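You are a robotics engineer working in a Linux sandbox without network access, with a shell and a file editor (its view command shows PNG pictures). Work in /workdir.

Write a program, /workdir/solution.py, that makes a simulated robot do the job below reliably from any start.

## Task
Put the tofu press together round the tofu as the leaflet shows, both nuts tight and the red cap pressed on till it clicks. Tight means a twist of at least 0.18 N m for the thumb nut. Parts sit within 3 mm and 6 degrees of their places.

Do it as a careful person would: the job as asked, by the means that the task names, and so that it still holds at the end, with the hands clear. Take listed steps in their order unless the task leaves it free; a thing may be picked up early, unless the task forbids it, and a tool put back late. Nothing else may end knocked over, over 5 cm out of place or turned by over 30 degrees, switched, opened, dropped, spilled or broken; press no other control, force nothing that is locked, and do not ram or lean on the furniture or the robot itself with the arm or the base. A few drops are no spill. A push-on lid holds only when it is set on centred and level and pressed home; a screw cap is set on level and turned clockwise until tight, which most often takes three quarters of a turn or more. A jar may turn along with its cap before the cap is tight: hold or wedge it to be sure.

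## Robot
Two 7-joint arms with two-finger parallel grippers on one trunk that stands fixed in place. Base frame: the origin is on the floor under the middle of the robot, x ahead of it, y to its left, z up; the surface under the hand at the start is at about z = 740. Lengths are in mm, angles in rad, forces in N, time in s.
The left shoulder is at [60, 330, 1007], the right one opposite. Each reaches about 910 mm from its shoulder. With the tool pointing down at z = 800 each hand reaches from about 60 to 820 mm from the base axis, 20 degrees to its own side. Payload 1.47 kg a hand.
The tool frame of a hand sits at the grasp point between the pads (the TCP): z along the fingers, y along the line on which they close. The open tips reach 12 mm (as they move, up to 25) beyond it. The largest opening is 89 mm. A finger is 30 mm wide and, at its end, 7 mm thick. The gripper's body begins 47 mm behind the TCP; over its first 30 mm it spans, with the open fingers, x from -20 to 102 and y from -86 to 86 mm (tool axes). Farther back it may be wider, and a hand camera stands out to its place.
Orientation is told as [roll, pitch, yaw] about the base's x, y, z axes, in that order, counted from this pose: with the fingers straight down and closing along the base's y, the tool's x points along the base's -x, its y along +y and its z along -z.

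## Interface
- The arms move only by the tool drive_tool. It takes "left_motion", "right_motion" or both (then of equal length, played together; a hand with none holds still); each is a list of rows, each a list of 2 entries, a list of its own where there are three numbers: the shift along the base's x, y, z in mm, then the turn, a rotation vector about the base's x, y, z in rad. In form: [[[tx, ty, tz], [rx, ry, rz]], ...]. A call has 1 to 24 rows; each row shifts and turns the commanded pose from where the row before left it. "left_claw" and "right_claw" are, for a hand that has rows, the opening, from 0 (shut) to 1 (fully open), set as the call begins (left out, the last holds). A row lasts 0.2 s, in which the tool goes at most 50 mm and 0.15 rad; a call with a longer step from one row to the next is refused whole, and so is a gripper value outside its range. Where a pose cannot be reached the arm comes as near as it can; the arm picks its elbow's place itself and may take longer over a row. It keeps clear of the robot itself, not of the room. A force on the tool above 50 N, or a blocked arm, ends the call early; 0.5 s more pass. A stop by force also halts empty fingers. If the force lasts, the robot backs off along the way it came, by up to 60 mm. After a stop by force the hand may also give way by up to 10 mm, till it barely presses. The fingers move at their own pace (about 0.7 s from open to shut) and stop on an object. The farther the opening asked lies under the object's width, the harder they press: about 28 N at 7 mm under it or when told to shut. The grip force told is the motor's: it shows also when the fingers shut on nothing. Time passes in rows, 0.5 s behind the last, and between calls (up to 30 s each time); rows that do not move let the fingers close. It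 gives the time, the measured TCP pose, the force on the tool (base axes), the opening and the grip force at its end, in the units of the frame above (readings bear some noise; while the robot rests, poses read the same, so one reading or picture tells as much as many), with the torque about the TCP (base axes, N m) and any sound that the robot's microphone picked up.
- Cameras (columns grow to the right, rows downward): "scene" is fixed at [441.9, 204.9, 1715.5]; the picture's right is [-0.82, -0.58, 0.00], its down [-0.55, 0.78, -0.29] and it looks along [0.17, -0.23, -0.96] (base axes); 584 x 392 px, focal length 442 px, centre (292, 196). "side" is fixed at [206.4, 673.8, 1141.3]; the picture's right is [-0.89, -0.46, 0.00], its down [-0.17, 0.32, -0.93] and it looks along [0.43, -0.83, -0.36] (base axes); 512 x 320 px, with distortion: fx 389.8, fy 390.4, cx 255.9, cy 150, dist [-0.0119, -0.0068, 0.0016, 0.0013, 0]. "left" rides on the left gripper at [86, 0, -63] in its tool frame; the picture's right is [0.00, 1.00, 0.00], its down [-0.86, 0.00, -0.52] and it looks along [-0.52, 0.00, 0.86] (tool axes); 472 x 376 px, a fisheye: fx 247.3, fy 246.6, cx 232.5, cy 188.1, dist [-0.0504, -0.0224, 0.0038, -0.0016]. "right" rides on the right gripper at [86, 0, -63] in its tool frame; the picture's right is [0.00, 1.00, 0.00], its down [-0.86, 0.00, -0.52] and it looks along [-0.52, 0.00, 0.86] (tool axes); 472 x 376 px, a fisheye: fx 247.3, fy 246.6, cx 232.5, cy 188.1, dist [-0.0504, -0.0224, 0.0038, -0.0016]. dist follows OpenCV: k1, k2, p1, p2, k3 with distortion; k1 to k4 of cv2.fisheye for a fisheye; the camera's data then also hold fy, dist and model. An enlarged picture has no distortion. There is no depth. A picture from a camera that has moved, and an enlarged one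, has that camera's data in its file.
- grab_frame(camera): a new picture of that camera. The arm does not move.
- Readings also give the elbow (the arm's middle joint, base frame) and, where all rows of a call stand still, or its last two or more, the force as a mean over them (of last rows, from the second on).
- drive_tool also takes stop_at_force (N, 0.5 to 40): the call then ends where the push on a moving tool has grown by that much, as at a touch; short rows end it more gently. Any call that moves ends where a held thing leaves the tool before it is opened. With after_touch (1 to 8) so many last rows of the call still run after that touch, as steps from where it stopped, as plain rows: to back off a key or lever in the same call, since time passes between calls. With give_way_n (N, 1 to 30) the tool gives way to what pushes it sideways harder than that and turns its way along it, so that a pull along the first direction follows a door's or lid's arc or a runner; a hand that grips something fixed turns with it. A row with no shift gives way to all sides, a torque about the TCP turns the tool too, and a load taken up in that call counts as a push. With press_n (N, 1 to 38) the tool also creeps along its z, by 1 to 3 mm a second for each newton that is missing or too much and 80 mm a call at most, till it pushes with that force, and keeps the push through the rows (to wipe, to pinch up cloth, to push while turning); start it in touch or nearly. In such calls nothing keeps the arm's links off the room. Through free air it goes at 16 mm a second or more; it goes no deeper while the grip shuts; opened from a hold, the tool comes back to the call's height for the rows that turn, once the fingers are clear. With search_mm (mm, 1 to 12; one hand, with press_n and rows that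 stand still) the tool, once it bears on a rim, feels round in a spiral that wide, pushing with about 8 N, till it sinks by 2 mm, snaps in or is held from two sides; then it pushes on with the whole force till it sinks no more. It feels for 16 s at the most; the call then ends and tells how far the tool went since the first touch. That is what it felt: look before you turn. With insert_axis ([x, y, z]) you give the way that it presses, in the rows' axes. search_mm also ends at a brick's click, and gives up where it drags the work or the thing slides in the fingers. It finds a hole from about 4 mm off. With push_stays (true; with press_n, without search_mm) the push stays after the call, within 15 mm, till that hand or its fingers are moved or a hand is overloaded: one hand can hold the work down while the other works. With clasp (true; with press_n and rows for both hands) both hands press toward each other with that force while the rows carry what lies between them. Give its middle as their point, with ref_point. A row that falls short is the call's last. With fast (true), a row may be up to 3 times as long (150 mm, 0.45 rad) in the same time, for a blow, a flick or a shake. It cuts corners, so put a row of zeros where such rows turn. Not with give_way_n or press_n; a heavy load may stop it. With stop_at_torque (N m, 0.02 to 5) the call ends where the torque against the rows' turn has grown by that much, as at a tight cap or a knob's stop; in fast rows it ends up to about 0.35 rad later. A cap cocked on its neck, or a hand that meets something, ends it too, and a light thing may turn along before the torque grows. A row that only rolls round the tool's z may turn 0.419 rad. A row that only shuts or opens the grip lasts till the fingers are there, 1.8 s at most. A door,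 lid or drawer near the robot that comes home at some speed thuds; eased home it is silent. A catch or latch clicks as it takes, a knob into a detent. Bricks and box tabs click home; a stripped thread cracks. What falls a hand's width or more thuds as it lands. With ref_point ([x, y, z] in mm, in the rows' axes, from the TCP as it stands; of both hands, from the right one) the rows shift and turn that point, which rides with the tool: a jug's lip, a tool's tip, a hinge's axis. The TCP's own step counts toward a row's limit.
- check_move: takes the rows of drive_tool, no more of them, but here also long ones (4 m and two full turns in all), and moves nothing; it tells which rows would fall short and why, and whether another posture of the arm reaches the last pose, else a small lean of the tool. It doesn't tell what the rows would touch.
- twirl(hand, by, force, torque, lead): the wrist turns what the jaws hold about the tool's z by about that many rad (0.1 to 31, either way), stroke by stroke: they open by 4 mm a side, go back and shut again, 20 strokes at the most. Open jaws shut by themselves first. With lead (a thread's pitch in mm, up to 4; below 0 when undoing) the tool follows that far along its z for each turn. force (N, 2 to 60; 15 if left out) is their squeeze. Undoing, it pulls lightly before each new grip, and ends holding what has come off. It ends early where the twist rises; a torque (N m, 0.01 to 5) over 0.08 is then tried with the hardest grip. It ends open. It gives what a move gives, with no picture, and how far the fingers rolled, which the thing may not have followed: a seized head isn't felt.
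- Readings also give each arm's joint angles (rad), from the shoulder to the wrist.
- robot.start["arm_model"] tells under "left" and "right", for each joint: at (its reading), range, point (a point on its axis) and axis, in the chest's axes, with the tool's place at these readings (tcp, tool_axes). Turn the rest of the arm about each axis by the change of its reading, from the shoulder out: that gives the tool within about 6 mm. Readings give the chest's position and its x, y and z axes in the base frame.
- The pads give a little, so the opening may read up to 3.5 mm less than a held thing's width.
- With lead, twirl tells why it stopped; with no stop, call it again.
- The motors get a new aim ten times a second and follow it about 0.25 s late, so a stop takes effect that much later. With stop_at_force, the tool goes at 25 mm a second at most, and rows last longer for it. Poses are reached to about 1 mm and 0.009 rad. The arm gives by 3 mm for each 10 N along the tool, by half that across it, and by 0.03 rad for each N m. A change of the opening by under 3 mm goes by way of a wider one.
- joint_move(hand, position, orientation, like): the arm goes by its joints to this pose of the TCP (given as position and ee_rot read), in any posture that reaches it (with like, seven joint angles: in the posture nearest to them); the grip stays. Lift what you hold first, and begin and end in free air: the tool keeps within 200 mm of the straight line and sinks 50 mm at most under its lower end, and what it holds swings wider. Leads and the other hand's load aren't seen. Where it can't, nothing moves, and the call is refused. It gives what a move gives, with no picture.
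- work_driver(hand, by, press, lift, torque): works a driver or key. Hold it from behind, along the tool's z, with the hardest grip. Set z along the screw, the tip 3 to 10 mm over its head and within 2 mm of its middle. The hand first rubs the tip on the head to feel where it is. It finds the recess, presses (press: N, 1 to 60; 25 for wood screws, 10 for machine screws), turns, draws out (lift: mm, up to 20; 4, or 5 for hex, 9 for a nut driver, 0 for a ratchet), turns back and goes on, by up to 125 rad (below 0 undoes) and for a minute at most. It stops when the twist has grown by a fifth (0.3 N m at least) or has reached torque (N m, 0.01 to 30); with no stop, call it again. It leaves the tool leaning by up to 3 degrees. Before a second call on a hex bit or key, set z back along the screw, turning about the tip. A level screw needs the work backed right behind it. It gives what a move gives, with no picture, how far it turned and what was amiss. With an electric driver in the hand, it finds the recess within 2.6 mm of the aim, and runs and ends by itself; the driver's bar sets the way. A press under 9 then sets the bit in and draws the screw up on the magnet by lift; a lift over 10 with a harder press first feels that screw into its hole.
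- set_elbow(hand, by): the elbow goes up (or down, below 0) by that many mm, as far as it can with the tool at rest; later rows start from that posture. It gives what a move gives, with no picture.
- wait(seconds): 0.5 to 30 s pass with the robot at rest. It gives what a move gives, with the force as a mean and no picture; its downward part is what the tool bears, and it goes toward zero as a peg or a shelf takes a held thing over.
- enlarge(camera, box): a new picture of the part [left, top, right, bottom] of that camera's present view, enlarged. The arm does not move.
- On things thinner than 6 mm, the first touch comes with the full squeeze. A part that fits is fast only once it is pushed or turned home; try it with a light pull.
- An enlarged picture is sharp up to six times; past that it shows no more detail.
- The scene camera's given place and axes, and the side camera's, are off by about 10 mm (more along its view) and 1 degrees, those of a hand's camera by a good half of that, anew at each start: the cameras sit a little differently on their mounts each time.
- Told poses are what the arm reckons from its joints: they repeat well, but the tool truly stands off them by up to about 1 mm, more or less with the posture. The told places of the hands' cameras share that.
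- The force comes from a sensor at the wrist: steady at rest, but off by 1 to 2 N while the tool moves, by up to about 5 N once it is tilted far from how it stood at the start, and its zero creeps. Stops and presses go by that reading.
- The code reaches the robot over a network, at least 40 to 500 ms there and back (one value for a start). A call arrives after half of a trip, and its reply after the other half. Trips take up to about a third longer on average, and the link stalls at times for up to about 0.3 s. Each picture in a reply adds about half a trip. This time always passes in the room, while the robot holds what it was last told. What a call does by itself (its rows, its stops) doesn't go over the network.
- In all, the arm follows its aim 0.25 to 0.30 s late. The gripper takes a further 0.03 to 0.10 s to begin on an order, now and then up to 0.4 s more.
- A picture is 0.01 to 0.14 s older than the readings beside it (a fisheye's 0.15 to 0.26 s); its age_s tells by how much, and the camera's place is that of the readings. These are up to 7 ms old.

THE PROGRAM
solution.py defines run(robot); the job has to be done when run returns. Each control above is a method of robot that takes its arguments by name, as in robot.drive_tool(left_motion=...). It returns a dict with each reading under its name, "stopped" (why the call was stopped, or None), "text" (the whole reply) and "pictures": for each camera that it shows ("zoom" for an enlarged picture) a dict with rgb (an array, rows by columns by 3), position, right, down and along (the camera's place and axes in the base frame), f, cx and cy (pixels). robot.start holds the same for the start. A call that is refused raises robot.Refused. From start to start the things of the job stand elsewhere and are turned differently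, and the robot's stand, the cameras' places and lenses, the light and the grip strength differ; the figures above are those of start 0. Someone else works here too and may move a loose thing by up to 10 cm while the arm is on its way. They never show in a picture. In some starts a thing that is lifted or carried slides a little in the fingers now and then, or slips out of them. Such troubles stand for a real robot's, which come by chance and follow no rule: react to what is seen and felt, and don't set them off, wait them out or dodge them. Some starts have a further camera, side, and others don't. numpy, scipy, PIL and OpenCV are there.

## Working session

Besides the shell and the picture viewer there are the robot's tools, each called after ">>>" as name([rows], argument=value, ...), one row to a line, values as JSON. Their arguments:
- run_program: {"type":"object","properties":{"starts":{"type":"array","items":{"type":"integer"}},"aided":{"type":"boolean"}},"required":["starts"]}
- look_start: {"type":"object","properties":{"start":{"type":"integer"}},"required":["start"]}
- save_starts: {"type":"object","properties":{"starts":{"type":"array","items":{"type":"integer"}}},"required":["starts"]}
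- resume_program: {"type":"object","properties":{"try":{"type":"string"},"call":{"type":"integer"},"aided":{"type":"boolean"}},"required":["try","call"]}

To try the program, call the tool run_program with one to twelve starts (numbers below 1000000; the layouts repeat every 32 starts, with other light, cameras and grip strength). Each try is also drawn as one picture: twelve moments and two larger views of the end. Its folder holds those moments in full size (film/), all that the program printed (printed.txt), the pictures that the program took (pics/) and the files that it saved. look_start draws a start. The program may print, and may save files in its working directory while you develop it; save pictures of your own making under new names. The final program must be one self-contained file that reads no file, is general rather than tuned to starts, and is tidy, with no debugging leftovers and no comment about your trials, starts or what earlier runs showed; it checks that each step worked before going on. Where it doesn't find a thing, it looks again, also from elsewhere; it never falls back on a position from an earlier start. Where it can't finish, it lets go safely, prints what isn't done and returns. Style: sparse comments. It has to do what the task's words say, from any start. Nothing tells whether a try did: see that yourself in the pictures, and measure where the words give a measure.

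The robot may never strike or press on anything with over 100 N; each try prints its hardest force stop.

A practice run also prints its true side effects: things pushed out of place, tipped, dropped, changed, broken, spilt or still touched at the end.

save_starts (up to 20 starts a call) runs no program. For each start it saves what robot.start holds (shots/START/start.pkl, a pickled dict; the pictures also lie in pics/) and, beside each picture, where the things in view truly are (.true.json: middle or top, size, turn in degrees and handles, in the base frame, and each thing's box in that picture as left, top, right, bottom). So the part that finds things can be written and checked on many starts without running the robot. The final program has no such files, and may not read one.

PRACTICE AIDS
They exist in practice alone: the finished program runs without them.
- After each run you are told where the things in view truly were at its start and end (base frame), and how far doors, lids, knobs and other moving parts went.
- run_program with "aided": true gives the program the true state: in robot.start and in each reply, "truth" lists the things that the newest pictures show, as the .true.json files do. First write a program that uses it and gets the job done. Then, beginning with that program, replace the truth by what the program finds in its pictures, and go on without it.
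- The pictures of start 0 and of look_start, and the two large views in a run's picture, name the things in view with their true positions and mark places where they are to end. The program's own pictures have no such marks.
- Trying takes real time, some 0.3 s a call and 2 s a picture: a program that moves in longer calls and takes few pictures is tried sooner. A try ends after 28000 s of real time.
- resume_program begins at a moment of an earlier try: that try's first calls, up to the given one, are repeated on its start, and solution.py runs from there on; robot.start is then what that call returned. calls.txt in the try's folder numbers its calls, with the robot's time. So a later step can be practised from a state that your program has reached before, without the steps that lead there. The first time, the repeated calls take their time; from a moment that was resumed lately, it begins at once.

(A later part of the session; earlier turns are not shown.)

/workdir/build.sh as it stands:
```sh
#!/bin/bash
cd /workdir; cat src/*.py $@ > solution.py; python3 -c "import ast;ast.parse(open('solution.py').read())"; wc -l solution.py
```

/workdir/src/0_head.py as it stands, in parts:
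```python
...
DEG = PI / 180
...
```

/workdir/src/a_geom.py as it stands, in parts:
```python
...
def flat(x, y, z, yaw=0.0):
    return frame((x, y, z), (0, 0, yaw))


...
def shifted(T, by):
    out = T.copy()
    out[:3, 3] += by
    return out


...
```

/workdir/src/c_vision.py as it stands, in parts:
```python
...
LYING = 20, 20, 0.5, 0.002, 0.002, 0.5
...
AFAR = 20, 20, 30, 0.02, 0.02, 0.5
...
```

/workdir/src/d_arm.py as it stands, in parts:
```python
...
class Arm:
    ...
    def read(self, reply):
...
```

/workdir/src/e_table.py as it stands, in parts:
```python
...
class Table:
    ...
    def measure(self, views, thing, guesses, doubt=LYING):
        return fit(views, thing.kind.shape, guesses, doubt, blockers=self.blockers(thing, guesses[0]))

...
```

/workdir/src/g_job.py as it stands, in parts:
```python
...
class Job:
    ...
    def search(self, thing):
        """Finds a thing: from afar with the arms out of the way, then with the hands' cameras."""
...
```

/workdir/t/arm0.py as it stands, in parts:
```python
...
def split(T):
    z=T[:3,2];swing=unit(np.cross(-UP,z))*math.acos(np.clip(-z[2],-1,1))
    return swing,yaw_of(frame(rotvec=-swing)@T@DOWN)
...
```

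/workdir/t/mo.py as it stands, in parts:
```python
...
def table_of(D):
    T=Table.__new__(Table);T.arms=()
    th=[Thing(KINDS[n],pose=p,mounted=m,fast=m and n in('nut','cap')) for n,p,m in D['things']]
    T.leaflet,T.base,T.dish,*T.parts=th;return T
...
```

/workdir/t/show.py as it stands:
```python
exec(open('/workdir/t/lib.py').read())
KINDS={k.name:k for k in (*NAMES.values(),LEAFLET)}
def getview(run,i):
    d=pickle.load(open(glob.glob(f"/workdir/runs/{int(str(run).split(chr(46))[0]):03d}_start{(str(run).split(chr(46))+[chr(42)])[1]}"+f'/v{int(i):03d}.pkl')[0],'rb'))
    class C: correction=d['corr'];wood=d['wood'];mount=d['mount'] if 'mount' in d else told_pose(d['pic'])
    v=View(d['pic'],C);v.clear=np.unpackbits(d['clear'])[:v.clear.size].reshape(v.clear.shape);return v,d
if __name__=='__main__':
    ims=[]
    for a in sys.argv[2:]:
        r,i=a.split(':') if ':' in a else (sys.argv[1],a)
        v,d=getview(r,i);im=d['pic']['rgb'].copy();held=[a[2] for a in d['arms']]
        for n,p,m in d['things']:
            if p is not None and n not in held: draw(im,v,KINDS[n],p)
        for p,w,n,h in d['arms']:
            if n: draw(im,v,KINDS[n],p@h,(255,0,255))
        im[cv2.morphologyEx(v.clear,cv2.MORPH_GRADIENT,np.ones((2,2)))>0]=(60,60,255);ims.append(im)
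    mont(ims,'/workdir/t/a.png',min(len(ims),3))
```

View /workdir/t/a.png

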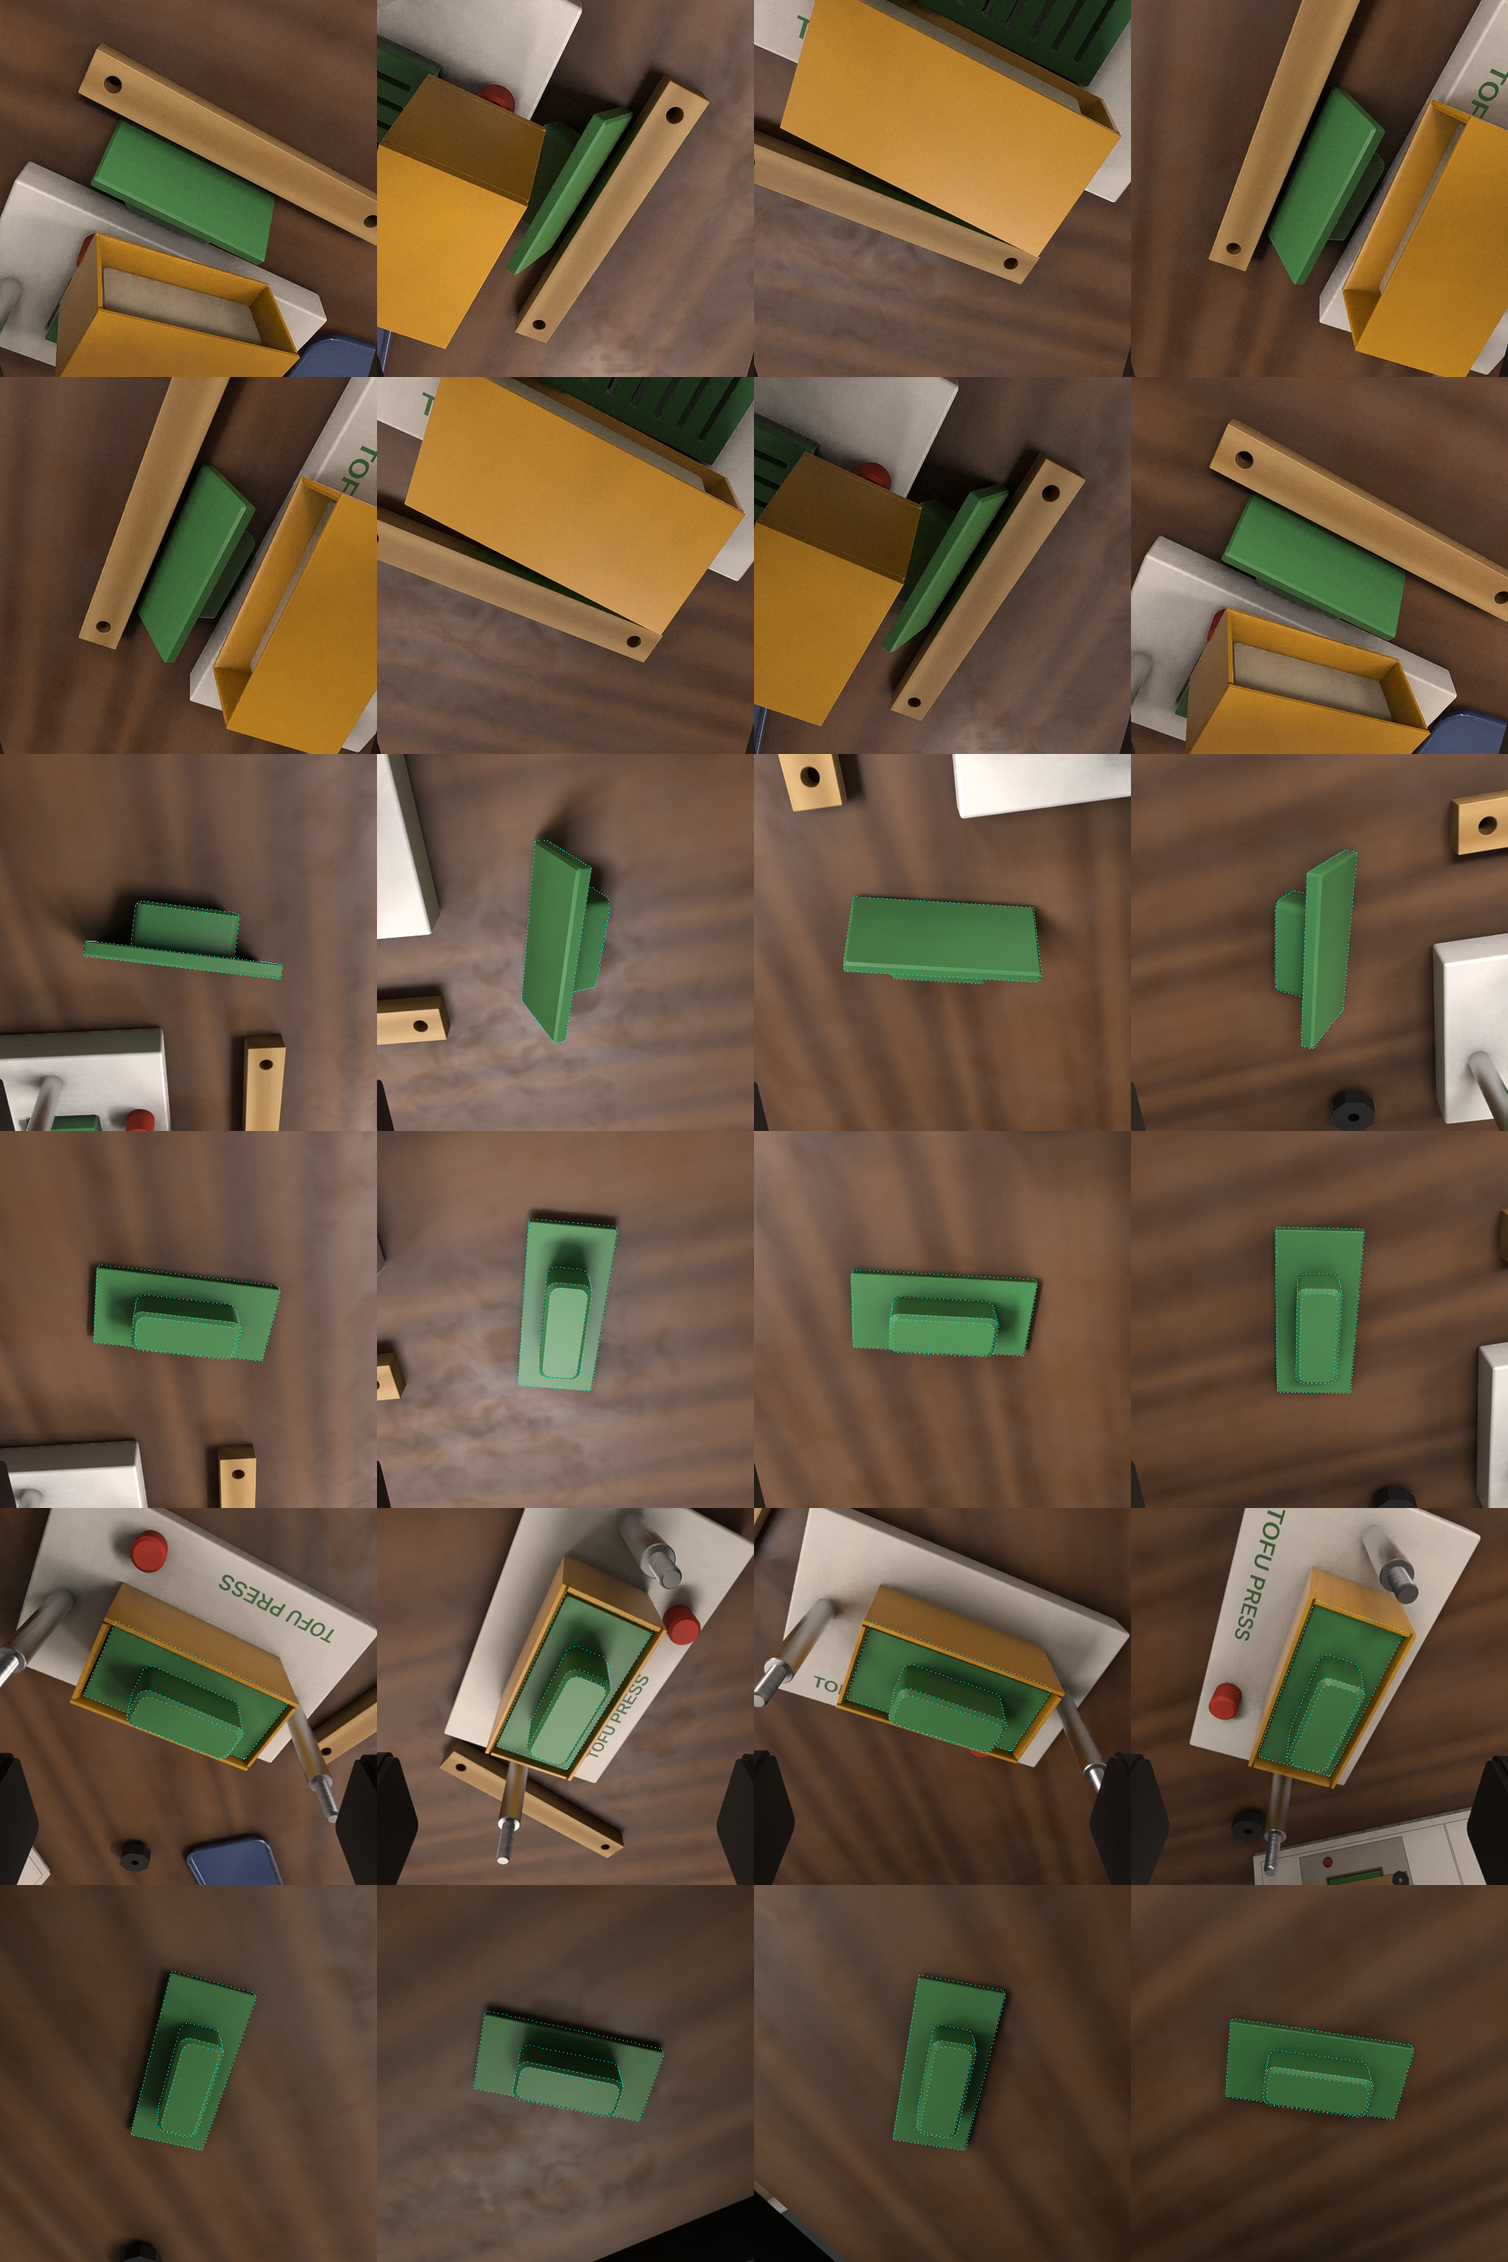

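```bash
cd /workdir && cat > /tmp/z.py <<'E'
exec(open('/workdir/t/mo.py').read().split("log=[]")[0])
res={'scene':[],'hand':[],'verify':[]}
for d in sorted(glob.glob('/workdir/runs/02[01379]_*')):
    run=f"{int(d[14:17])}.{d.split('start')[1]}";cam=None;ver=False
    if run=='23.66':continue
    for l in open(d+'/trace.txt'):
        if '-- ' in l: ver='verify' in l
        m=re.search(r'look (\w+) v(\d+)',l)
        if m: cam,i=m.group(1),int(m.group(2))
        m=re.search(r'fit plate (\S+) \[([^\]]*)\] (\S+) .*err \[([^\]]*)\]',l)
        if m and norm(np.array(m.group(4).split(),float))<25:
            v,D=getview(run,i)
            if any(a[2]=='plate' for a in D['arms']):continue
            p=flat(*map(float,m.group(2).split()),float(m.group(3))*DEG);T=table_of(D)
            q,_=T.measure([v],T.parts[4],[shifted(p,(1,1,0))],AFAR if cam=='scene' else LYING)
            res['scene' if cam=='scene' else 'verify' if ver else 'hand'].append((round(float(q),2),float(m.group(1))))
for k,r in res.items(): print(k,len(r),np.mean(r,0),sorted(r)[:10])
E
python3 /tmp/z.py
```

```text
scene 49 [0.89 0.94] [(0.74, 0.95), (0.77, 0.85), (0.77, 0.94), (0.81, 0.98), (0.82, 0.98), (0.82, 0.99), (0.85, 0.85), (0.85, 0.9), (0.85, 0.94), (0.86, 0.91)]
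hand 184 [0.89 0.87] [(0.0, 0.96), (0.73, 0.6), (0.74, 0.73), (0.75, 0.73), (0.77, 0.76), (0.77, 0.79), (0.78, 0.87), (0.8, 0.82), (0.8, 0.86), (0.81, 0.7)]
verify 59 [0.92 0.92] [(0.69, 0.91), (0.73, 0.84), (0.82, 0.96), (0.86, 0.95), (0.87, 0.75), (0.87, 0.84), (0.87, 0.85), (0.87, 0.85), (0.87, 0.91), (0.87, 0.92)]
```

```bash
cd /workdir && ./build.sh t/debug.py && cp -r src bak/v2h && awk 'length > 120 {print FILENAME": "FNR": "length}' src/*.py
```

```text
1890 solution.py
```

>>> run_program(starts=[111,128,129,130,131,132,133,134,135,137,139,141], aided=true)

```text
start 111: the program ran to its end; ended at 729 s after 398 calls; force stops 0; side effects: none; picture: runs/030_start111/film.png
truly, at the start (base frame, mm): press base middle [499.0, -93.0, 807.0], turned -31.0 degrees; drain grid middle [585.0, 156.0, 748.0], turned -17.0 degrees; firm tofu block middle [439.0, 248.0, 758.0], turned -144.0 degrees; tofu mould middle [826.0, -487.0, 769.0], turned -158.0 degrees; press plate middle [744.0, -127.0, 757.0], turned -129.0 degrees; cross bar middle [850.0, 61.0, 748.0], turned 82.0 degrees; thumb nut middle [712.0, 402.0, 749.0], turned 127.0 degrees; thumb nut middle [497.0, -289.0, 749.0], turned 154.0 degrees; spout cap middle [646.0, -480.0, 750.0], turned 60.0 degrees; tofu dish middle [745.0, 160.0, 745.0], turned -90.0 degrees
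truly, at the end (base frame, mm): press base middle [498.0, -93.0, 807.0], turned -32.0 degrees; drain grid middle [503.0, -86.0, 772.0], turned -31.0 degrees; firm tofu block middle [504.0, -86.0, 798.0], turned -31.0 degrees; tofu mould middle [503.0, -85.0, 799.0], turned -32.0 degrees; press plate middle [503.0, -84.0, 833.0], turned 148.0 degrees; cross bar middle [503.0, -85.0, 859.0], turned 148.0 degrees; thumb nut middle [427.0, -40.0, 876.0], turned -85.0 degrees; thumb nut middle [577.0, -132.0, 876.0], turned 139.0 degrees; spout cap middle [516.0, -160.0, 780.0], turned 80.0 degrees
The press is put together.
calls 398 pictures 93 sim 729 real 1497 cpu 113

start 128: the program ran to its end; ended at 753 s after 411 calls; force stops 0; side effects: none; picture: runs/030_start128/film.png
truly, at the start (base frame, mm): press base middle [645.0, -30.0, 807.0], turned -90.0 degrees; drain grid middle [537.0, 242.0, 748.0], turned 60.0 degrees; firm tofu block middle [707.0, 241.0, 762.0], turned -91.0 degrees; tofu mould middle [608.0, -365.0, 769.0], turned 25.0 degrees; press plate middle [678.0, -241.0, 757.0], turned 13.0 degrees; cross bar middle [792.0, 43.0, 748.0], turned 86.0 degrees; thumb nut middle [503.0, 26.0, 749.0], turned -142.0 degrees; thumb nut middle [799.0, -270.0, 749.0], turned -136.0 degrees; spout cap middle [557.0, -185.0, 750.0], turned -173.0 degrees; tofu dish middle [707.0, 241.0, 745.0], turned -88.0 degrees
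truly, at the end (base frame, mm): press base middle [644.0, -30.0, 807.0], turned -90.0 degrees; drain grid middle [653.0, -30.0, 772.0], turned 90.0 degrees; firm tofu block middle [653.0, -30.0, 798.0], turned -91.0 degrees; tofu mould middle [653.0, -29.0, 799.0], turned 90.0 degrees; press plate middle [653.0, -30.0, 833.0], turned 89.0 degrees; cross bar middle [653.0, -30.0, 859.0], turned 90.0 degrees; thumb nut middle [653.0, 58.0, 876.0], turned -13.0 degrees; thumb nut middle [652.0, -118.0, 876.0], turned -9.0 degrees; spout cap middle [596.0, -79.0, 780.0], turned -162.0 degrees
The press is put together.
calls 411 pictures 101 sim 753 real 1529 cpu 134

start 129: the program ran to its end; ended at 1023 s after 453 calls; force stops 0; side effects: none; picture: runs/030_start129/film.png
truly, at the start (base frame, mm): press base middle [639.0, 96.0, 807.0], turned 94.0 degrees; drain grid middle [563.0, 379.0, 748.0], turned 118.0 degrees; firm tofu block middle [498.0, 210.0, 758.0], turned -93.0 degrees; tofu mould middle [659.0, -266.0, 769.0], turned -5.0 degrees; press plate middle [563.0, -132.0, 757.0], turned 23.0 degrees; cross bar middle [799.0, 290.0, 748.0], turned -98.0 degrees; thumb nut middle [516.0, 92.0, 749.0], turned 166.0 degrees; thumb nut middle [425.0, 7.0, 749.0], turned 28.0 degrees; spout cap middle [806.0, -1.0, 750.0], turned 56.0 degrees; tofu dish middle [695.0, 310.0, 745.0], turned -90.0 degrees
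truly, at the end (base frame, mm): press base middle [638.0, 96.0, 807.0], turned 94.0 degrees; drain grid middle [630.0, 95.0, 772.0], turned 94.0 degrees; firm tofu block middle [630.0, 95.0, 798.0], turned -86.0 degrees; tofu mould middle [630.0, 95.0, 799.0], turned 94.0 degrees; press plate middle [630.0, 95.0, 833.0], turned 94.0 degrees; cross bar middle [630.0, 95.0, 859.0], turned -86.0 degrees; thumb nut middle [624.0, 183.0, 876.0], turned 174.0 degrees; thumb nut middle [636.0, 7.0, 876.0], turned -5.0 degrees; spout cap middle [683.0, 149.0, 780.0], turned 82.0 degrees
Setback: the cap is no longer where it was.
The press is put together.
calls 453 pictures 112 sim 1022 real 1900 cpu 202

start 130: the program ran to its end; ended at 846 s after 400 calls; force stops 0; side effects: none; picture: runs/030_start130/film.png
truly, at the start (base frame, mm): press base middle [685.0, 96.0, 807.0], turned -90.0 degrees; drain grid middle [507.0, 45.0, 748.0], turned -90.0 degrees; firm tofu block middle [733.0, 458.0, 758.0], turned 158.0 degrees; tofu mould middle [706.0, -197.0, 769.0], turned -97.0 degrees; press plate middle [720.0, -319.0, 757.0], turned -180.0 degrees; cross bar middle [803.0, 109.0, 748.0], turned -99.0 degrees; thumb nut middle [416.0, 297.0, 749.0], turned 107.0 degrees; thumb nut middle [707.0, -80.0, 749.0], turned 140.0 degrees; spout cap middle [373.0, -111.0, 750.0], turned -90.0 degrees; tofu dish middle [695.0, 310.0, 745.0], turned -90.0 degrees
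truly, at the end (base frame, mm): press base middle [668.0, 102.0, 807.0], turned -99.0 degrees; drain grid middle [676.0, 101.0, 772.0], turned -99.0 degrees; firm tofu block middle [676.0, 100.0, 798.0], turned 81.0 degrees; tofu mould middle [676.0, 101.0, 799.0], turned -99.0 degrees; press plate middle [677.0, 102.0, 833.0], turned -99.0 degrees; cross bar middle [677.0, 101.0, 859.0], turned -99.0 degrees; thumb nut middle [689.0, 188.0, 876.0], turned -106.0 degrees; thumb nut middle [663.0, 14.0, 876.0], turned -153.0 degrees; spout cap middle [613.0, 60.0, 780.0], turned -56.0 degrees
The press is put together.
calls 400 pictures 95 sim 846 real 1627 cpu 144

start 131: the program ran to its end; ended at 707 s after 403 calls; force stops 0; side effects: none; picture: runs/030_start131/film.png
truly, at the start (base frame, mm): press base middle [522.0, -9.0, 807.0], turned -135.0 degrees; drain grid middle [424.0, 209.0, 748.0], turned -157.0 degrees; firm tofu block middle [624.0, 371.0, 758.0], turned 154.0 degrees; tofu mould middle [415.0, -279.0, 769.0], turned -118.0 degrees; press plate middle [773.0, 56.0, 757.0], turned 174.0 degrees; cross bar middle [711.0, -147.0, 748.0], turned -77.0 degrees; thumb nut middle [489.0, 296.0, 749.0], turned -15.0 degrees; thumb nut middle [900.0, -193.0, 749.0], turned 81.0 degrees; spout cap middle [599.0, -222.0, 750.0], turned -145.0 degrees; tofu dish middle [695.0, 210.0, 745.0], turned -90.0 degrees
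truly, at the end (base frame, mm): press base middle [522.0, -9.0, 807.0], turned -135.0 degrees; drain grid middle [528.0, -15.0, 772.0], turned -135.0 degrees; firm tofu block middle [529.0, -16.0, 798.0], turned 45.0 degrees; tofu mould middle [528.0, -15.0, 799.0], turned 45.0 degrees; press plate middle [529.0, -16.0, 833.0], turned -135.0 degrees; cross bar middle [529.0, -14.0, 859.0], turned -135.0 degrees; thumb nut middle [590.0, 48.0, 876.0], turned -55.0 degrees; thumb nut middle [466.0, -77.0, 876.0], turned 171.0 degrees; spout cap middle [453.0, -11.0, 780.0], turned -119.0 degrees
The press is put together.
calls 403 pictures 92 sim 707 real 1482 cpu 111

start 132: the program ran to its end; ended at 784 s after 414 calls; force stops 0; side effects: none; picture: runs/030_start132/film.png
truly, at the start (base frame, mm): press base middle [709.0, -22.0, 807.0], turned -11.0 degrees; drain grid middle [383.0, 212.0, 748.0], turned -138.0 degrees; firm tofu block middle [659.0, 255.0, 762.0], turned -89.0 degrees; tofu mould middle [386.0, -160.0, 769.0], turned -173.0 degrees; press plate middle [669.0, -324.0, 757.0], turned 114.0 degrees; cross bar middle [476.0, 15.0, 748.0], turned -146.0 degrees; thumb nut middle [761.0, 174.0, 749.0], turned 176.0 degrees; thumb nut middle [803.0, -206.0, 749.0], turned 101.0 degrees; spout cap middle [569.0, -306.0, 750.0], turned 116.0 degrees
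truly, at the end (base frame, mm): press base middle [635.0, -73.0, 807.0], turned -38.0 degrees; drain grid middle [640.0, -66.0, 772.0], turned 142.0 degrees; firm tofu block middle [641.0, -66.0, 798.0], turned -38.0 degrees; tofu mould middle [640.0, -66.0, 799.0], turned 142.0 degrees; press plate middle [641.0, -67.0, 833.0], turned 142.0 degrees; cross bar middle [641.0, -67.0, 859.0], turned 142.0 degrees; thumb nut middle [570.0, -13.0, 876.0], turned -136.0 degrees; thumb nut middle [710.0, -120.0, 876.0], turned -138.0 degrees; spout cap middle [645.0, -141.0, 780.0], turned 120.0 degrees
The press is put together.
calls 414 pictures 96 sim 784 real 1499 cpu 108

start 133: the program ran to its end; ended at 677 s after 380 calls; force stops 0; side effects: none; picture: runs/030_start133/film.png
truly, at the start (base frame, mm): press base middle [676.0, -27.0, 807.0], turned -76.0 degrees; drain grid middle [487.0, 212.0, 748.0], turned 161.0 degrees; firm tofu block middle [604.0, 372.0, 758.0], turned 78.0 degrees; tofu mould middle [612.0, -275.0, 769.0], turned 137.0 degrees; press plate middle [678.0, -427.0, 757.0], turned -73.0 degrees; cross bar middle [464.0, -54.0, 748.0], turned 35.0 degrees; thumb nut middle [421.0, 306.0, 749.0], turned -39.0 degrees; thumb nut middle [772.0, -272.0, 749.0], turned -17.0 degrees; spout cap middle [505.0, -239.0, 750.0], turned -131.0 degrees; tofu dish middle [695.0, 210.0, 745.0], turned -90.0 degrees
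truly, at the end (base frame, mm): press base middle [676.0, -26.0, 807.0], turned -76.0 degrees; drain grid middle [684.0, -25.0, 772.0], turned 104.0 degrees; firm tofu block middle [684.0, -26.0, 798.0], turned 104.0 degrees; tofu mould middle [684.0, -25.0, 799.0], turned -76.0 degrees; press plate middle [684.0, -24.0, 833.0], turned -76.0 degrees; cross bar middle [684.0, -24.0, 859.0], turned 104.0 degrees; thumb nut middle [663.0, 61.0, 876.0], turned 48.0 degrees; thumb nut middle [704.0, -110.0, 876.0], turned -43.0 degrees; spout cap middle [641.0, -86.0, 780.0], turned -64.0 degrees
The press is put together.
calls 380 pictures 88 sim 677 real 1472 cpu 108

start 134: the program ran to its end; ended at 756 s after 382 calls; force stops 0; side effects: none; picture: runs/030_start134/film.png
truly, at the start (base frame, mm): press base middle [545.0, -160.0, 807.0], turned 142.0 degrees; drain grid middle [559.0, 148.0, 748.0], turned -100.0 degrees; firm tofu block middle [716.0, 397.0, 758.0], turned 86.0 degrees; tofu mould middle [829.0, -416.0, 769.0], turned -38.0 degrees; press plate middle [577.0, -355.0, 757.0], turned -16.0 degrees; cross bar middle [765.0, -105.0, 748.0], turned -90.0 degrees; thumb nut middle [539.0, 9.0, 749.0], turned -125.0 degrees; thumb nut middle [793.0, -258.0, 749.0], turned -40.0 degrees; spout cap middle [677.0, -409.0, 750.0], turned -91.0 degrees; tofu dish middle [745.0, 160.0, 745.0], turned -90.0 degrees
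truly, at the end (base frame, mm): press base middle [544.0, -161.0, 807.0], turned 142.0 degrees; drain grid middle [540.0, -167.0, 772.0], turned -38.0 degrees; firm tofu block middle [540.0, -168.0, 798.0], turned 142.0 degrees; tofu mould middle [540.0, -168.0, 799.0], turned -38.0 degrees; press plate middle [540.0, -167.0, 833.0], turned -38.0 degrees; cross bar middle [539.0, -167.0, 859.0], turned -38.0 degrees; thumb nut middle [470.0, -113.0, 876.0], turned 177.0 degrees; thumb nut middle [608.0, -222.0, 876.0], turned 88.0 degrees; spout cap middle [535.0, -92.0, 780.0], turned 9.0 degrees
The press is put together.
calls 382 pictures 93 sim 756 real 1516 cpu 129

start 135: the program ran to its end; ended at 1334 s after 669 calls; force stops 0; side effects: none; picture: runs/030_start135/film.png
truly, at the start (base frame, mm): press base middle [499.0, 4.0, 807.0], turned -26.0 degrees; drain grid middle [686.0, 112.0, 748.0], turned 79.0 degrees; firm tofu block middle [727.0, 421.0, 758.0], turned 119.0 degrees; tofu mould middle [880.0, -298.0, 769.0], turned 1.0 degrees; press plate middle [681.0, -433.0, 757.0], turned -64.0 degrees; cross bar middle [822.0, 155.0, 748.0], turned -90.0 degrees; thumb nut middle [554.0, 265.0, 749.0], turned 145.0 degrees; thumb nut middle [766.0, -205.0, 749.0], turned 42.0 degrees; spout cap middle [669.0, -238.0, 750.0], turned 156.0 degrees; tofu dish middle [745.0, 260.0, 745.0], turned -90.0 degrees
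truly, at the end (base frame, mm): press base middle [499.0, 4.0, 807.0], turned -26.0 degrees; drain grid middle [502.0, 12.0, 772.0], turned 154.0 degrees; firm tofu block middle [502.0, 12.0, 798.0], turned 153.0 degrees; tofu mould middle [502.0, 12.0, 799.0], turned -26.0 degrees; press plate middle [503.0, 12.0, 833.0], turned -26.0 degrees; cross bar middle [503.0, 12.0, 859.0], turned -26.0 degrees; thumb nut middle [423.0, 50.0, 876.0], turned 145.0 degrees; thumb nut middle [582.0, -27.0, 876.0], turned 144.0 degrees; spout cap middle [523.0, -61.0, 780.0], turned -128.0 degrees
Setback: the tofu has slipped out of the left hand.
Setback: the mould has slipped out of the right hand.
Setback: the mould has slipped out of the left hand.
Setback: the plate has slipped out of the right hand.
The press is put together.
calls 669 pictures 174 sim 1333 real 2136 cpu 165

start 137: the program ran to its end; ended at 795 s after 398 calls; force stops 0; side effects: none; picture: runs/030_start137/film.png
truly, at the start (base frame, mm): press base middle [603.0, 49.0, 807.0], turned 24.0 degrees; drain grid middle [483.0, 343.0, 748.0], turned 121.0 degrees; firm tofu block middle [676.0, 467.0, 758.0], turned -46.0 degrees; tofu mould middle [427.0, -145.0, 769.0], turned 170.0 degrees; press plate middle [711.0, -171.0, 757.0], turned -170.0 degrees; cross bar middle [803.0, 52.0, 748.0], turned 90.0 degrees; thumb nut middle [601.0, 337.0, 749.0], turned -34.0 degrees; thumb nut middle [652.0, -385.0, 749.0], turned -14.0 degrees; spout cap middle [479.0, -234.0, 750.0], turned 111.0 degrees; tofu dish middle [695.0, 310.0, 745.0], turned -90.0 degrees
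truly, at the end (base frame, mm): press base middle [604.0, 49.0, 807.0], turned 23.0 degrees; drain grid middle [601.0, 57.0, 772.0], turned 23.0 degrees; firm tofu block middle [601.0, 56.0, 798.0], turned -156.0 degrees; tofu mould middle [601.0, 57.0, 799.0], turned -157.0 degrees; press plate middle [601.0, 57.0, 833.0], turned -156.0 degrees; cross bar middle [601.0, 57.0, 859.0], turned 23.0 degrees; thumb nut middle [681.0, 91.0, 876.0], turned -72.0 degrees; thumb nut middle [520.0, 22.0, 876.0], turned 13.0 degrees; spout cap middle [669.0, 25.0, 780.0], turned 124.0 degrees
The press is put together.
calls 398 pictures 93 sim 795 real 1542 cpu 130

start 139: the program ran to its end; ended at 5481 s after 1269 calls; force stops 0; side effects: none; picture: runs/030_start139/film.png
truly, at the start (base frame, mm): press base middle [639.0, 77.0, 807.0], turned -85.0 degrees; drain grid middle [480.0, 324.0, 748.0], turned 137.0 degrees; firm tofu block middle [491.0, 183.0, 758.0], turned 69.0 degrees; tofu mould middle [733.0, -247.0, 769.0], turned -167.0 degrees; press plate middle [547.0, -316.0, 757.0], turned 47.0 degrees; cross bar middle [761.0, 69.0, 748.0], turned -94.0 degrees; thumb nut middle [595.0, 267.0, 749.0], turned 85.0 degrees; thumb nut middle [501.0, -146.0, 749.0], turned 59.0 degrees; spout cap middle [640.0, -127.0, 750.0], turned -35.0 degrees; tofu dish middle [695.0, 310.0, 745.0], turned -90.0 degrees
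truly, at the end (base frame, mm): press base middle [639.0, 77.0, 807.0], turned -85.0 degrees; drain grid middle [480.0, 324.0, 748.0], turned 137.0 degrees; firm tofu block middle [491.0, 183.0, 758.0], turned 69.0 degrees; tofu mould middle [733.0, -247.0, 769.0], turned -167.0 degrees; press plate middle [547.0, -316.0, 757.0], turned 47.0 degrees; cross bar middle [761.0, 69.0, 748.0], turned -94.0 degrees; thumb nut middle [595.0, 267.0, 749.0], turned 85.0 degrees; thumb nut middle [501.0, -146.0, 749.0], turned 59.0 degrees; spout cap middle [499.0, -64.0, 750.0], turned -22.0 degrees
Setback: the cap cannot be put in as it is held.
Setback: no hand can bring the cap to its place.
Setback: no hand can bring the cap to its place.
Setback: no hand can bring the cap to its place.
Setback: no hand can bring the cap to its place.
Setback: no hand can bring the cap to its place.
Setback: no hand can bring the cap to its place.
Setback: no hand can bring the cap to its place.
Setback: no hand can bring the cap to its place.
Setback: no hand can bring the cap to its place.
Not in place: cap, grid, tofu, mould, plate, bar, nut, nut.
calls 1269 pictures 289 sim 5480 real 10028 cpu 4577

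start 141: the program ran to its end; ended at 386 s after 218 calls; force stops 0; side effects: none; picture: runs/030_start141/film.png
truly, at the start (base frame, mm): press base middle [707.0, -112.0, 807.0], turned -82.0 degrees; drain grid middle [526.0, 210.0, 748.0], turned -163.0 degrees; firm tofu block middle [567.0, 99.0, 758.0], turned 109.0 degrees; tofu mould middle [714.0, -543.0, 769.0], turned 156.0 degrees; press plate middle [500.0, -43.0, 757.0], turned 98.0 degrees; cross bar middle [838.0, -101.0, 748.0], turned -92.0 degrees; thumb nut middle [658.0, 267.0, 749.0], turned -60.0 degrees; thumb nut middle [457.0, -301.0, 749.0], turned -134.0 degrees; spout cap middle [770.0, -299.0, 750.0], turned -171.0 degrees
truly, at the end (base frame, mm): press base middle [696.0, -126.0, 807.0], turned -78.0 degrees; drain grid middle [704.0, -124.0, 772.0], turned 102.0 degrees; firm tofu block middle [705.0, -125.0, 798.0], turned 102.0 degrees; tofu mould middle [704.0, -124.0, 799.0], turned -78.0 degrees; press plate middle [704.0, -124.0, 833.0], turned 102.0 degrees; cross bar middle [838.0, -101.0, 748.0], turned -92.0 degrees; thumb nut middle [658.0, 267.0, 749.0], turned -60.0 degrees; thumb nut middle [457.0, -301.0, 749.0], turned -134.0 degrees; spout cap middle [660.0, -185.0, 780.0], turned -109.0 degrees
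Setback: no hand gets at the bar.
Setback: no hand gets at the bar.
Setback: no hand gets at the bar.
Setback: no hand gets at the bar.
Setback: no hand gets at the bar.
Setback: no hand gets at the bar.
Setback: no hand gets at the bar.
Setback: no hand gets at the bar.
Setback: no hand gets at the bar.
Setback: no hand gets at the bar.
Not in place: bar, nut, nut.
calls 218 pictures 75 sim 368 real 861 cpu 113
```

```bash
cd /workdir; ls; wc -l src/*; cat runs/030_start141/trace.txt | tail -80
```

```text
bak
build.sh
lib0.py
mont.py
pics
runs
shots
solution.py
src
start0
t
   26 src/0_head.py
  164 src/a_geom.py
  131 src/b_parts.py
  316 src/c_vision.py
  226 src/d_arm.py
  252 src/e_table.py
  232 src/f_plan.py
  465 src/g_job.py
 1812 total
[190 337s]   . r 4 [  0.6   0.  -52.3] {'stop_at_force': 8} [499.5, -42.7, 808.3] F [-0.1, 0.1, 0.4] M 0.02 w 42.0 0.0 j7 -1.023 el [ 0.31  0.41  0.29  2.01 -0.17  0.74] 
[191 338s]   . r 2 [-0.   0.1 -2.1]  [499.7, -42.0, 805.9] F [0.1, 0.0, 0.3] M 0.01 w 42.0 0.1 j7 -1.012 el [ 0.31  0.42  0.28  2.   -0.17  0.74] 
[192 338s] look right v060
[192 338s]    fit plate 0.94 [499.3 -42.5 740.1] 98.1 [0. 0.] d [-0.2  0.  -0. ] err [-0.7  0.5  0.1] 0.1 tilt 0/0
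[193 341s]   . r 9 [ -0.4  -0.5 -24.9] {'stop_at_force': 4} [499.3, -43.2, 780.7] F [-0.2, 0.1, 0.5] M 0.02 w 42.0 0.0 j7 -0.998 el [ 0.32  0.47  0.27  2.01 -0.2   0.69] 
[194 342s]   . r 3 [0. 0. 0.] {'right_claw': 12.0} [499.2, -43.2, 780.8] F [-0.4, 0.2, 0.7] M 0.02 w 23.9 28.0 j7 -0.997 el [ 0.32  0.47  0.27  2.01 -0.2   0.69] 
[195 344s]   . r 6 [ 0.  0. 25.] {'stop_at_force': 8} [499.7, -43.5, 806.3] F [-0.1, 0.2, -0.3] M 0.01 w 23.9 28.0 j7 -1.014 el [ 0.31  0.42  0.29  2.   -0.17  0.74] 
[196 344s] look right v061
[196 344s]    moved press plate [500. -44. 783.] 98.0 0
[196 344s]    fit plate 0.98 [499.4 -42.8 765.9] 98.1 [ 0.1 -0.1] d [-0.2 -0.   0.3] err [-0.6  1.1 -0.1] 0.1 tilt 0/0
[197 344s] look scene v062
[197 344s] -- insert right real 762 cpu 90
[198 350s]   . r 13 [204.  -80.4  85.1]  [702.9, -124.0, 891.2] F [0.0, 0.3, -0.5] M 0.01 w 23.9 28.1 j7 -1.382 el [ 0.18  0.83  0.23  1.06 -0.18  1.27] 
[199 350s] look right v063
[199 350s]    moved press plate [ 703. -124.  867.] 102.0 0
[199 350s]    fit plate 0.97 [ 702.7 -123.1  850.8] 101.7 [-0.  -0.3] d [ 0.1  0.1 -0. ] err [-0.3  0.8  0.8] -0.3 tilt 0/0
[200 350s] look right v064
[200 350s]    fit base 0.97 [ 695.7 -124.9  740.1] -78.2 [-0. -0.] d [0.1 0.  0.1] err [-0.4  1.   0.6] -0.2 tilt 0/0
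[201 352s]   . r 3 [  0.8   0.  -16.7] {'stop_at_force': 8} [704.3, -123.9, 874.5] F [-0.5, 0.2, -0.3] M 0.01 w 23.9 27.8 j7 -1.377 el [ 0.18  0.85  0.23  1.07 -0.19  1.24] 
[202 353s]   . r 2 [-0.3 -0.  -2. ]  [704.2, -123.6, 872.6] F [0.0, 0.0, -0.3] M 0.02 w 23.9 28.4 j7 -1.377 el [ 0.18  0.85  0.23  1.08 -0.19  1.24] 
[203 356s]   . r 14 [  0.    0.  -20.1] {'stop_at_force': 3} [704.0, -123.4, 857.1] F [0.0, 0.0, 0.9] M 0.01 w 23.9 27.8 j7 -1.374 el [ 0.18  0.86  0.23  1.1  -0.19  1.2 ] stopped in row 14 (right hand): the force on 
[204 358s]   . r 3 [0. 0. 0.] {'right_claw': 35.9} [703.9, -123.6, 856.7] F [-0.1, 0.1, 0.4] M 0.01 w 36.0 0.0 j7 -1.379 el [ 0.18  0.86  0.23  1.1  -0.19  1.2 ] 
[205 359s]   . r 5 [ 0.  0. 65.]  [703.8, -123.5, 922.0] F [-0.3, 0.2, 0.3] M 0.02 w 36.0 0.0 j7 -1.391 el [ 0.19  0.83  0.23  0.97 -0.18  1.36] 
[205 359s] -- verify right plate real 785 cpu 90
[206 359s] look right v065
[206 359s]    moved press plate [ 704. -124.  833.] 102.0 0
[206 359s]    fit base 0.83 [ 695.6 -125.3  740.2] -78.2 [-0. -0.] d [-0.  -0.4  0.1] err [-0.4  0.7  0.7] -0.2 tilt 0/0
[206 359s]    fit plate 0.94 [ 703.6 -122.8  816.2] -78.5 [-0. -0.] d [0.2 0.9 0. ] err [-0.4  1.2  0.2] -0.5 tilt 0/0
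[207 359s] look scene v066
[207 359s] == mount bar real 790 cpu 92
[207 359s] -- make_room bar real 792 cpu 93
[207 359s] !! SETBACK no hand gets at the bar
[207 359s] -- clear_hands real 792 cpu 93
[208 366s]   . r 12 [-296.  -202.7    3. ]  [408.3, -326.0, 925.5] F [0.0, 0.5, 0.5] M 0.01 w 36.0 0.0 j7 -1.311 el [-0.1  -0.37  0.1   2.53  0.04  0.97] 
[209 368s]   . r 8 [-108.2  -73.9   81.5]  [299.6, -400.0, 1006.2] F [-0.3, 0.3, 0.1] M 0.02 w 36.0 0.1 j7 -1.351 el [-0.21 -0.81 -0.05  2.59 -0.04  1.37] 
[210 368s] look scene v067
[210 368s] == mount bar real 803 cpu 95
[210 368s] -- make_room bar real 804 cpu 95
[210 368s] !! SETBACK no hand gets at the bar
[210 368s] -- clear_hands real 804 cpu 95
[211 368s] look scene v068
[211 368s] == mount bar real 809 cpu 97
[211 368s] -- make_room bar real 809 cpu 97
[211 368s] !! SETBACK no hand gets at the bar
[211 368s] -- clear_hands real 809 cpu 97
[212 368s] look scene v069
[212 368s] == mount bar real 816 cpu 99
[212 368s] -- make_room bar real 818 cpu 99
[212 368s] !! SETBACK no hand gets at the bar
[212 368s] -- clear_hands real 818 cpu 99
[213 368s] look scene v070
[213 368s] == mount bar real 824 cpu 101
[213 368s] -- make_room bar real 825 cpu 102
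[213 368s] !! SETBACK no hand gets at the bar
[213 368s] -- clear_hands real 825 cpu 102
[214 368s] look scene v071
[214 368s] == mount bar real 832 cpu 103
[214 368s] -- make_room bar real 834 cpu 104
[214 368s] !! SETBACK no hand gets at the bar
[214 368s] -- clear_hands real 834 cpu 104
[215 368s] look scene v072
[215 368s] == mount bar real 840 cpu 106
[215 368s] -- make_room bar real 841 cpu 106
[215 368s] !! SETBACK no hand gets at the bar
[215 368s] -- clear_hands real 841 cpu 106
[216 368s] look scene v073
[216 368s] == mount bar real 846 cpu 108
[216 368s] -- make_room bar real 847 cpu 108
[216 368s] !! SETBACK no hand gets at the bar
[216 368s] -- clear_hands real 847 cpu 108
[217 368s] look scene v074
[217 368s] == mount bar real 853 cpu 110
[217 368s] -- make_room bar real 854 cpu 110
[217 368s] !! SETBACK no hand gets at the bar
[217 368s] -- clear_hands real 854 cpu 110
[218 368s] look scene v075
[218 368s] == mount bar real 860 cpu 112
[218 368s] -- make_room bar real 861 cpu 113
[218 368s] !! SETBACK no hand gets at the bar
[218 368s] -- clear_hands real 861 cpu 113
```

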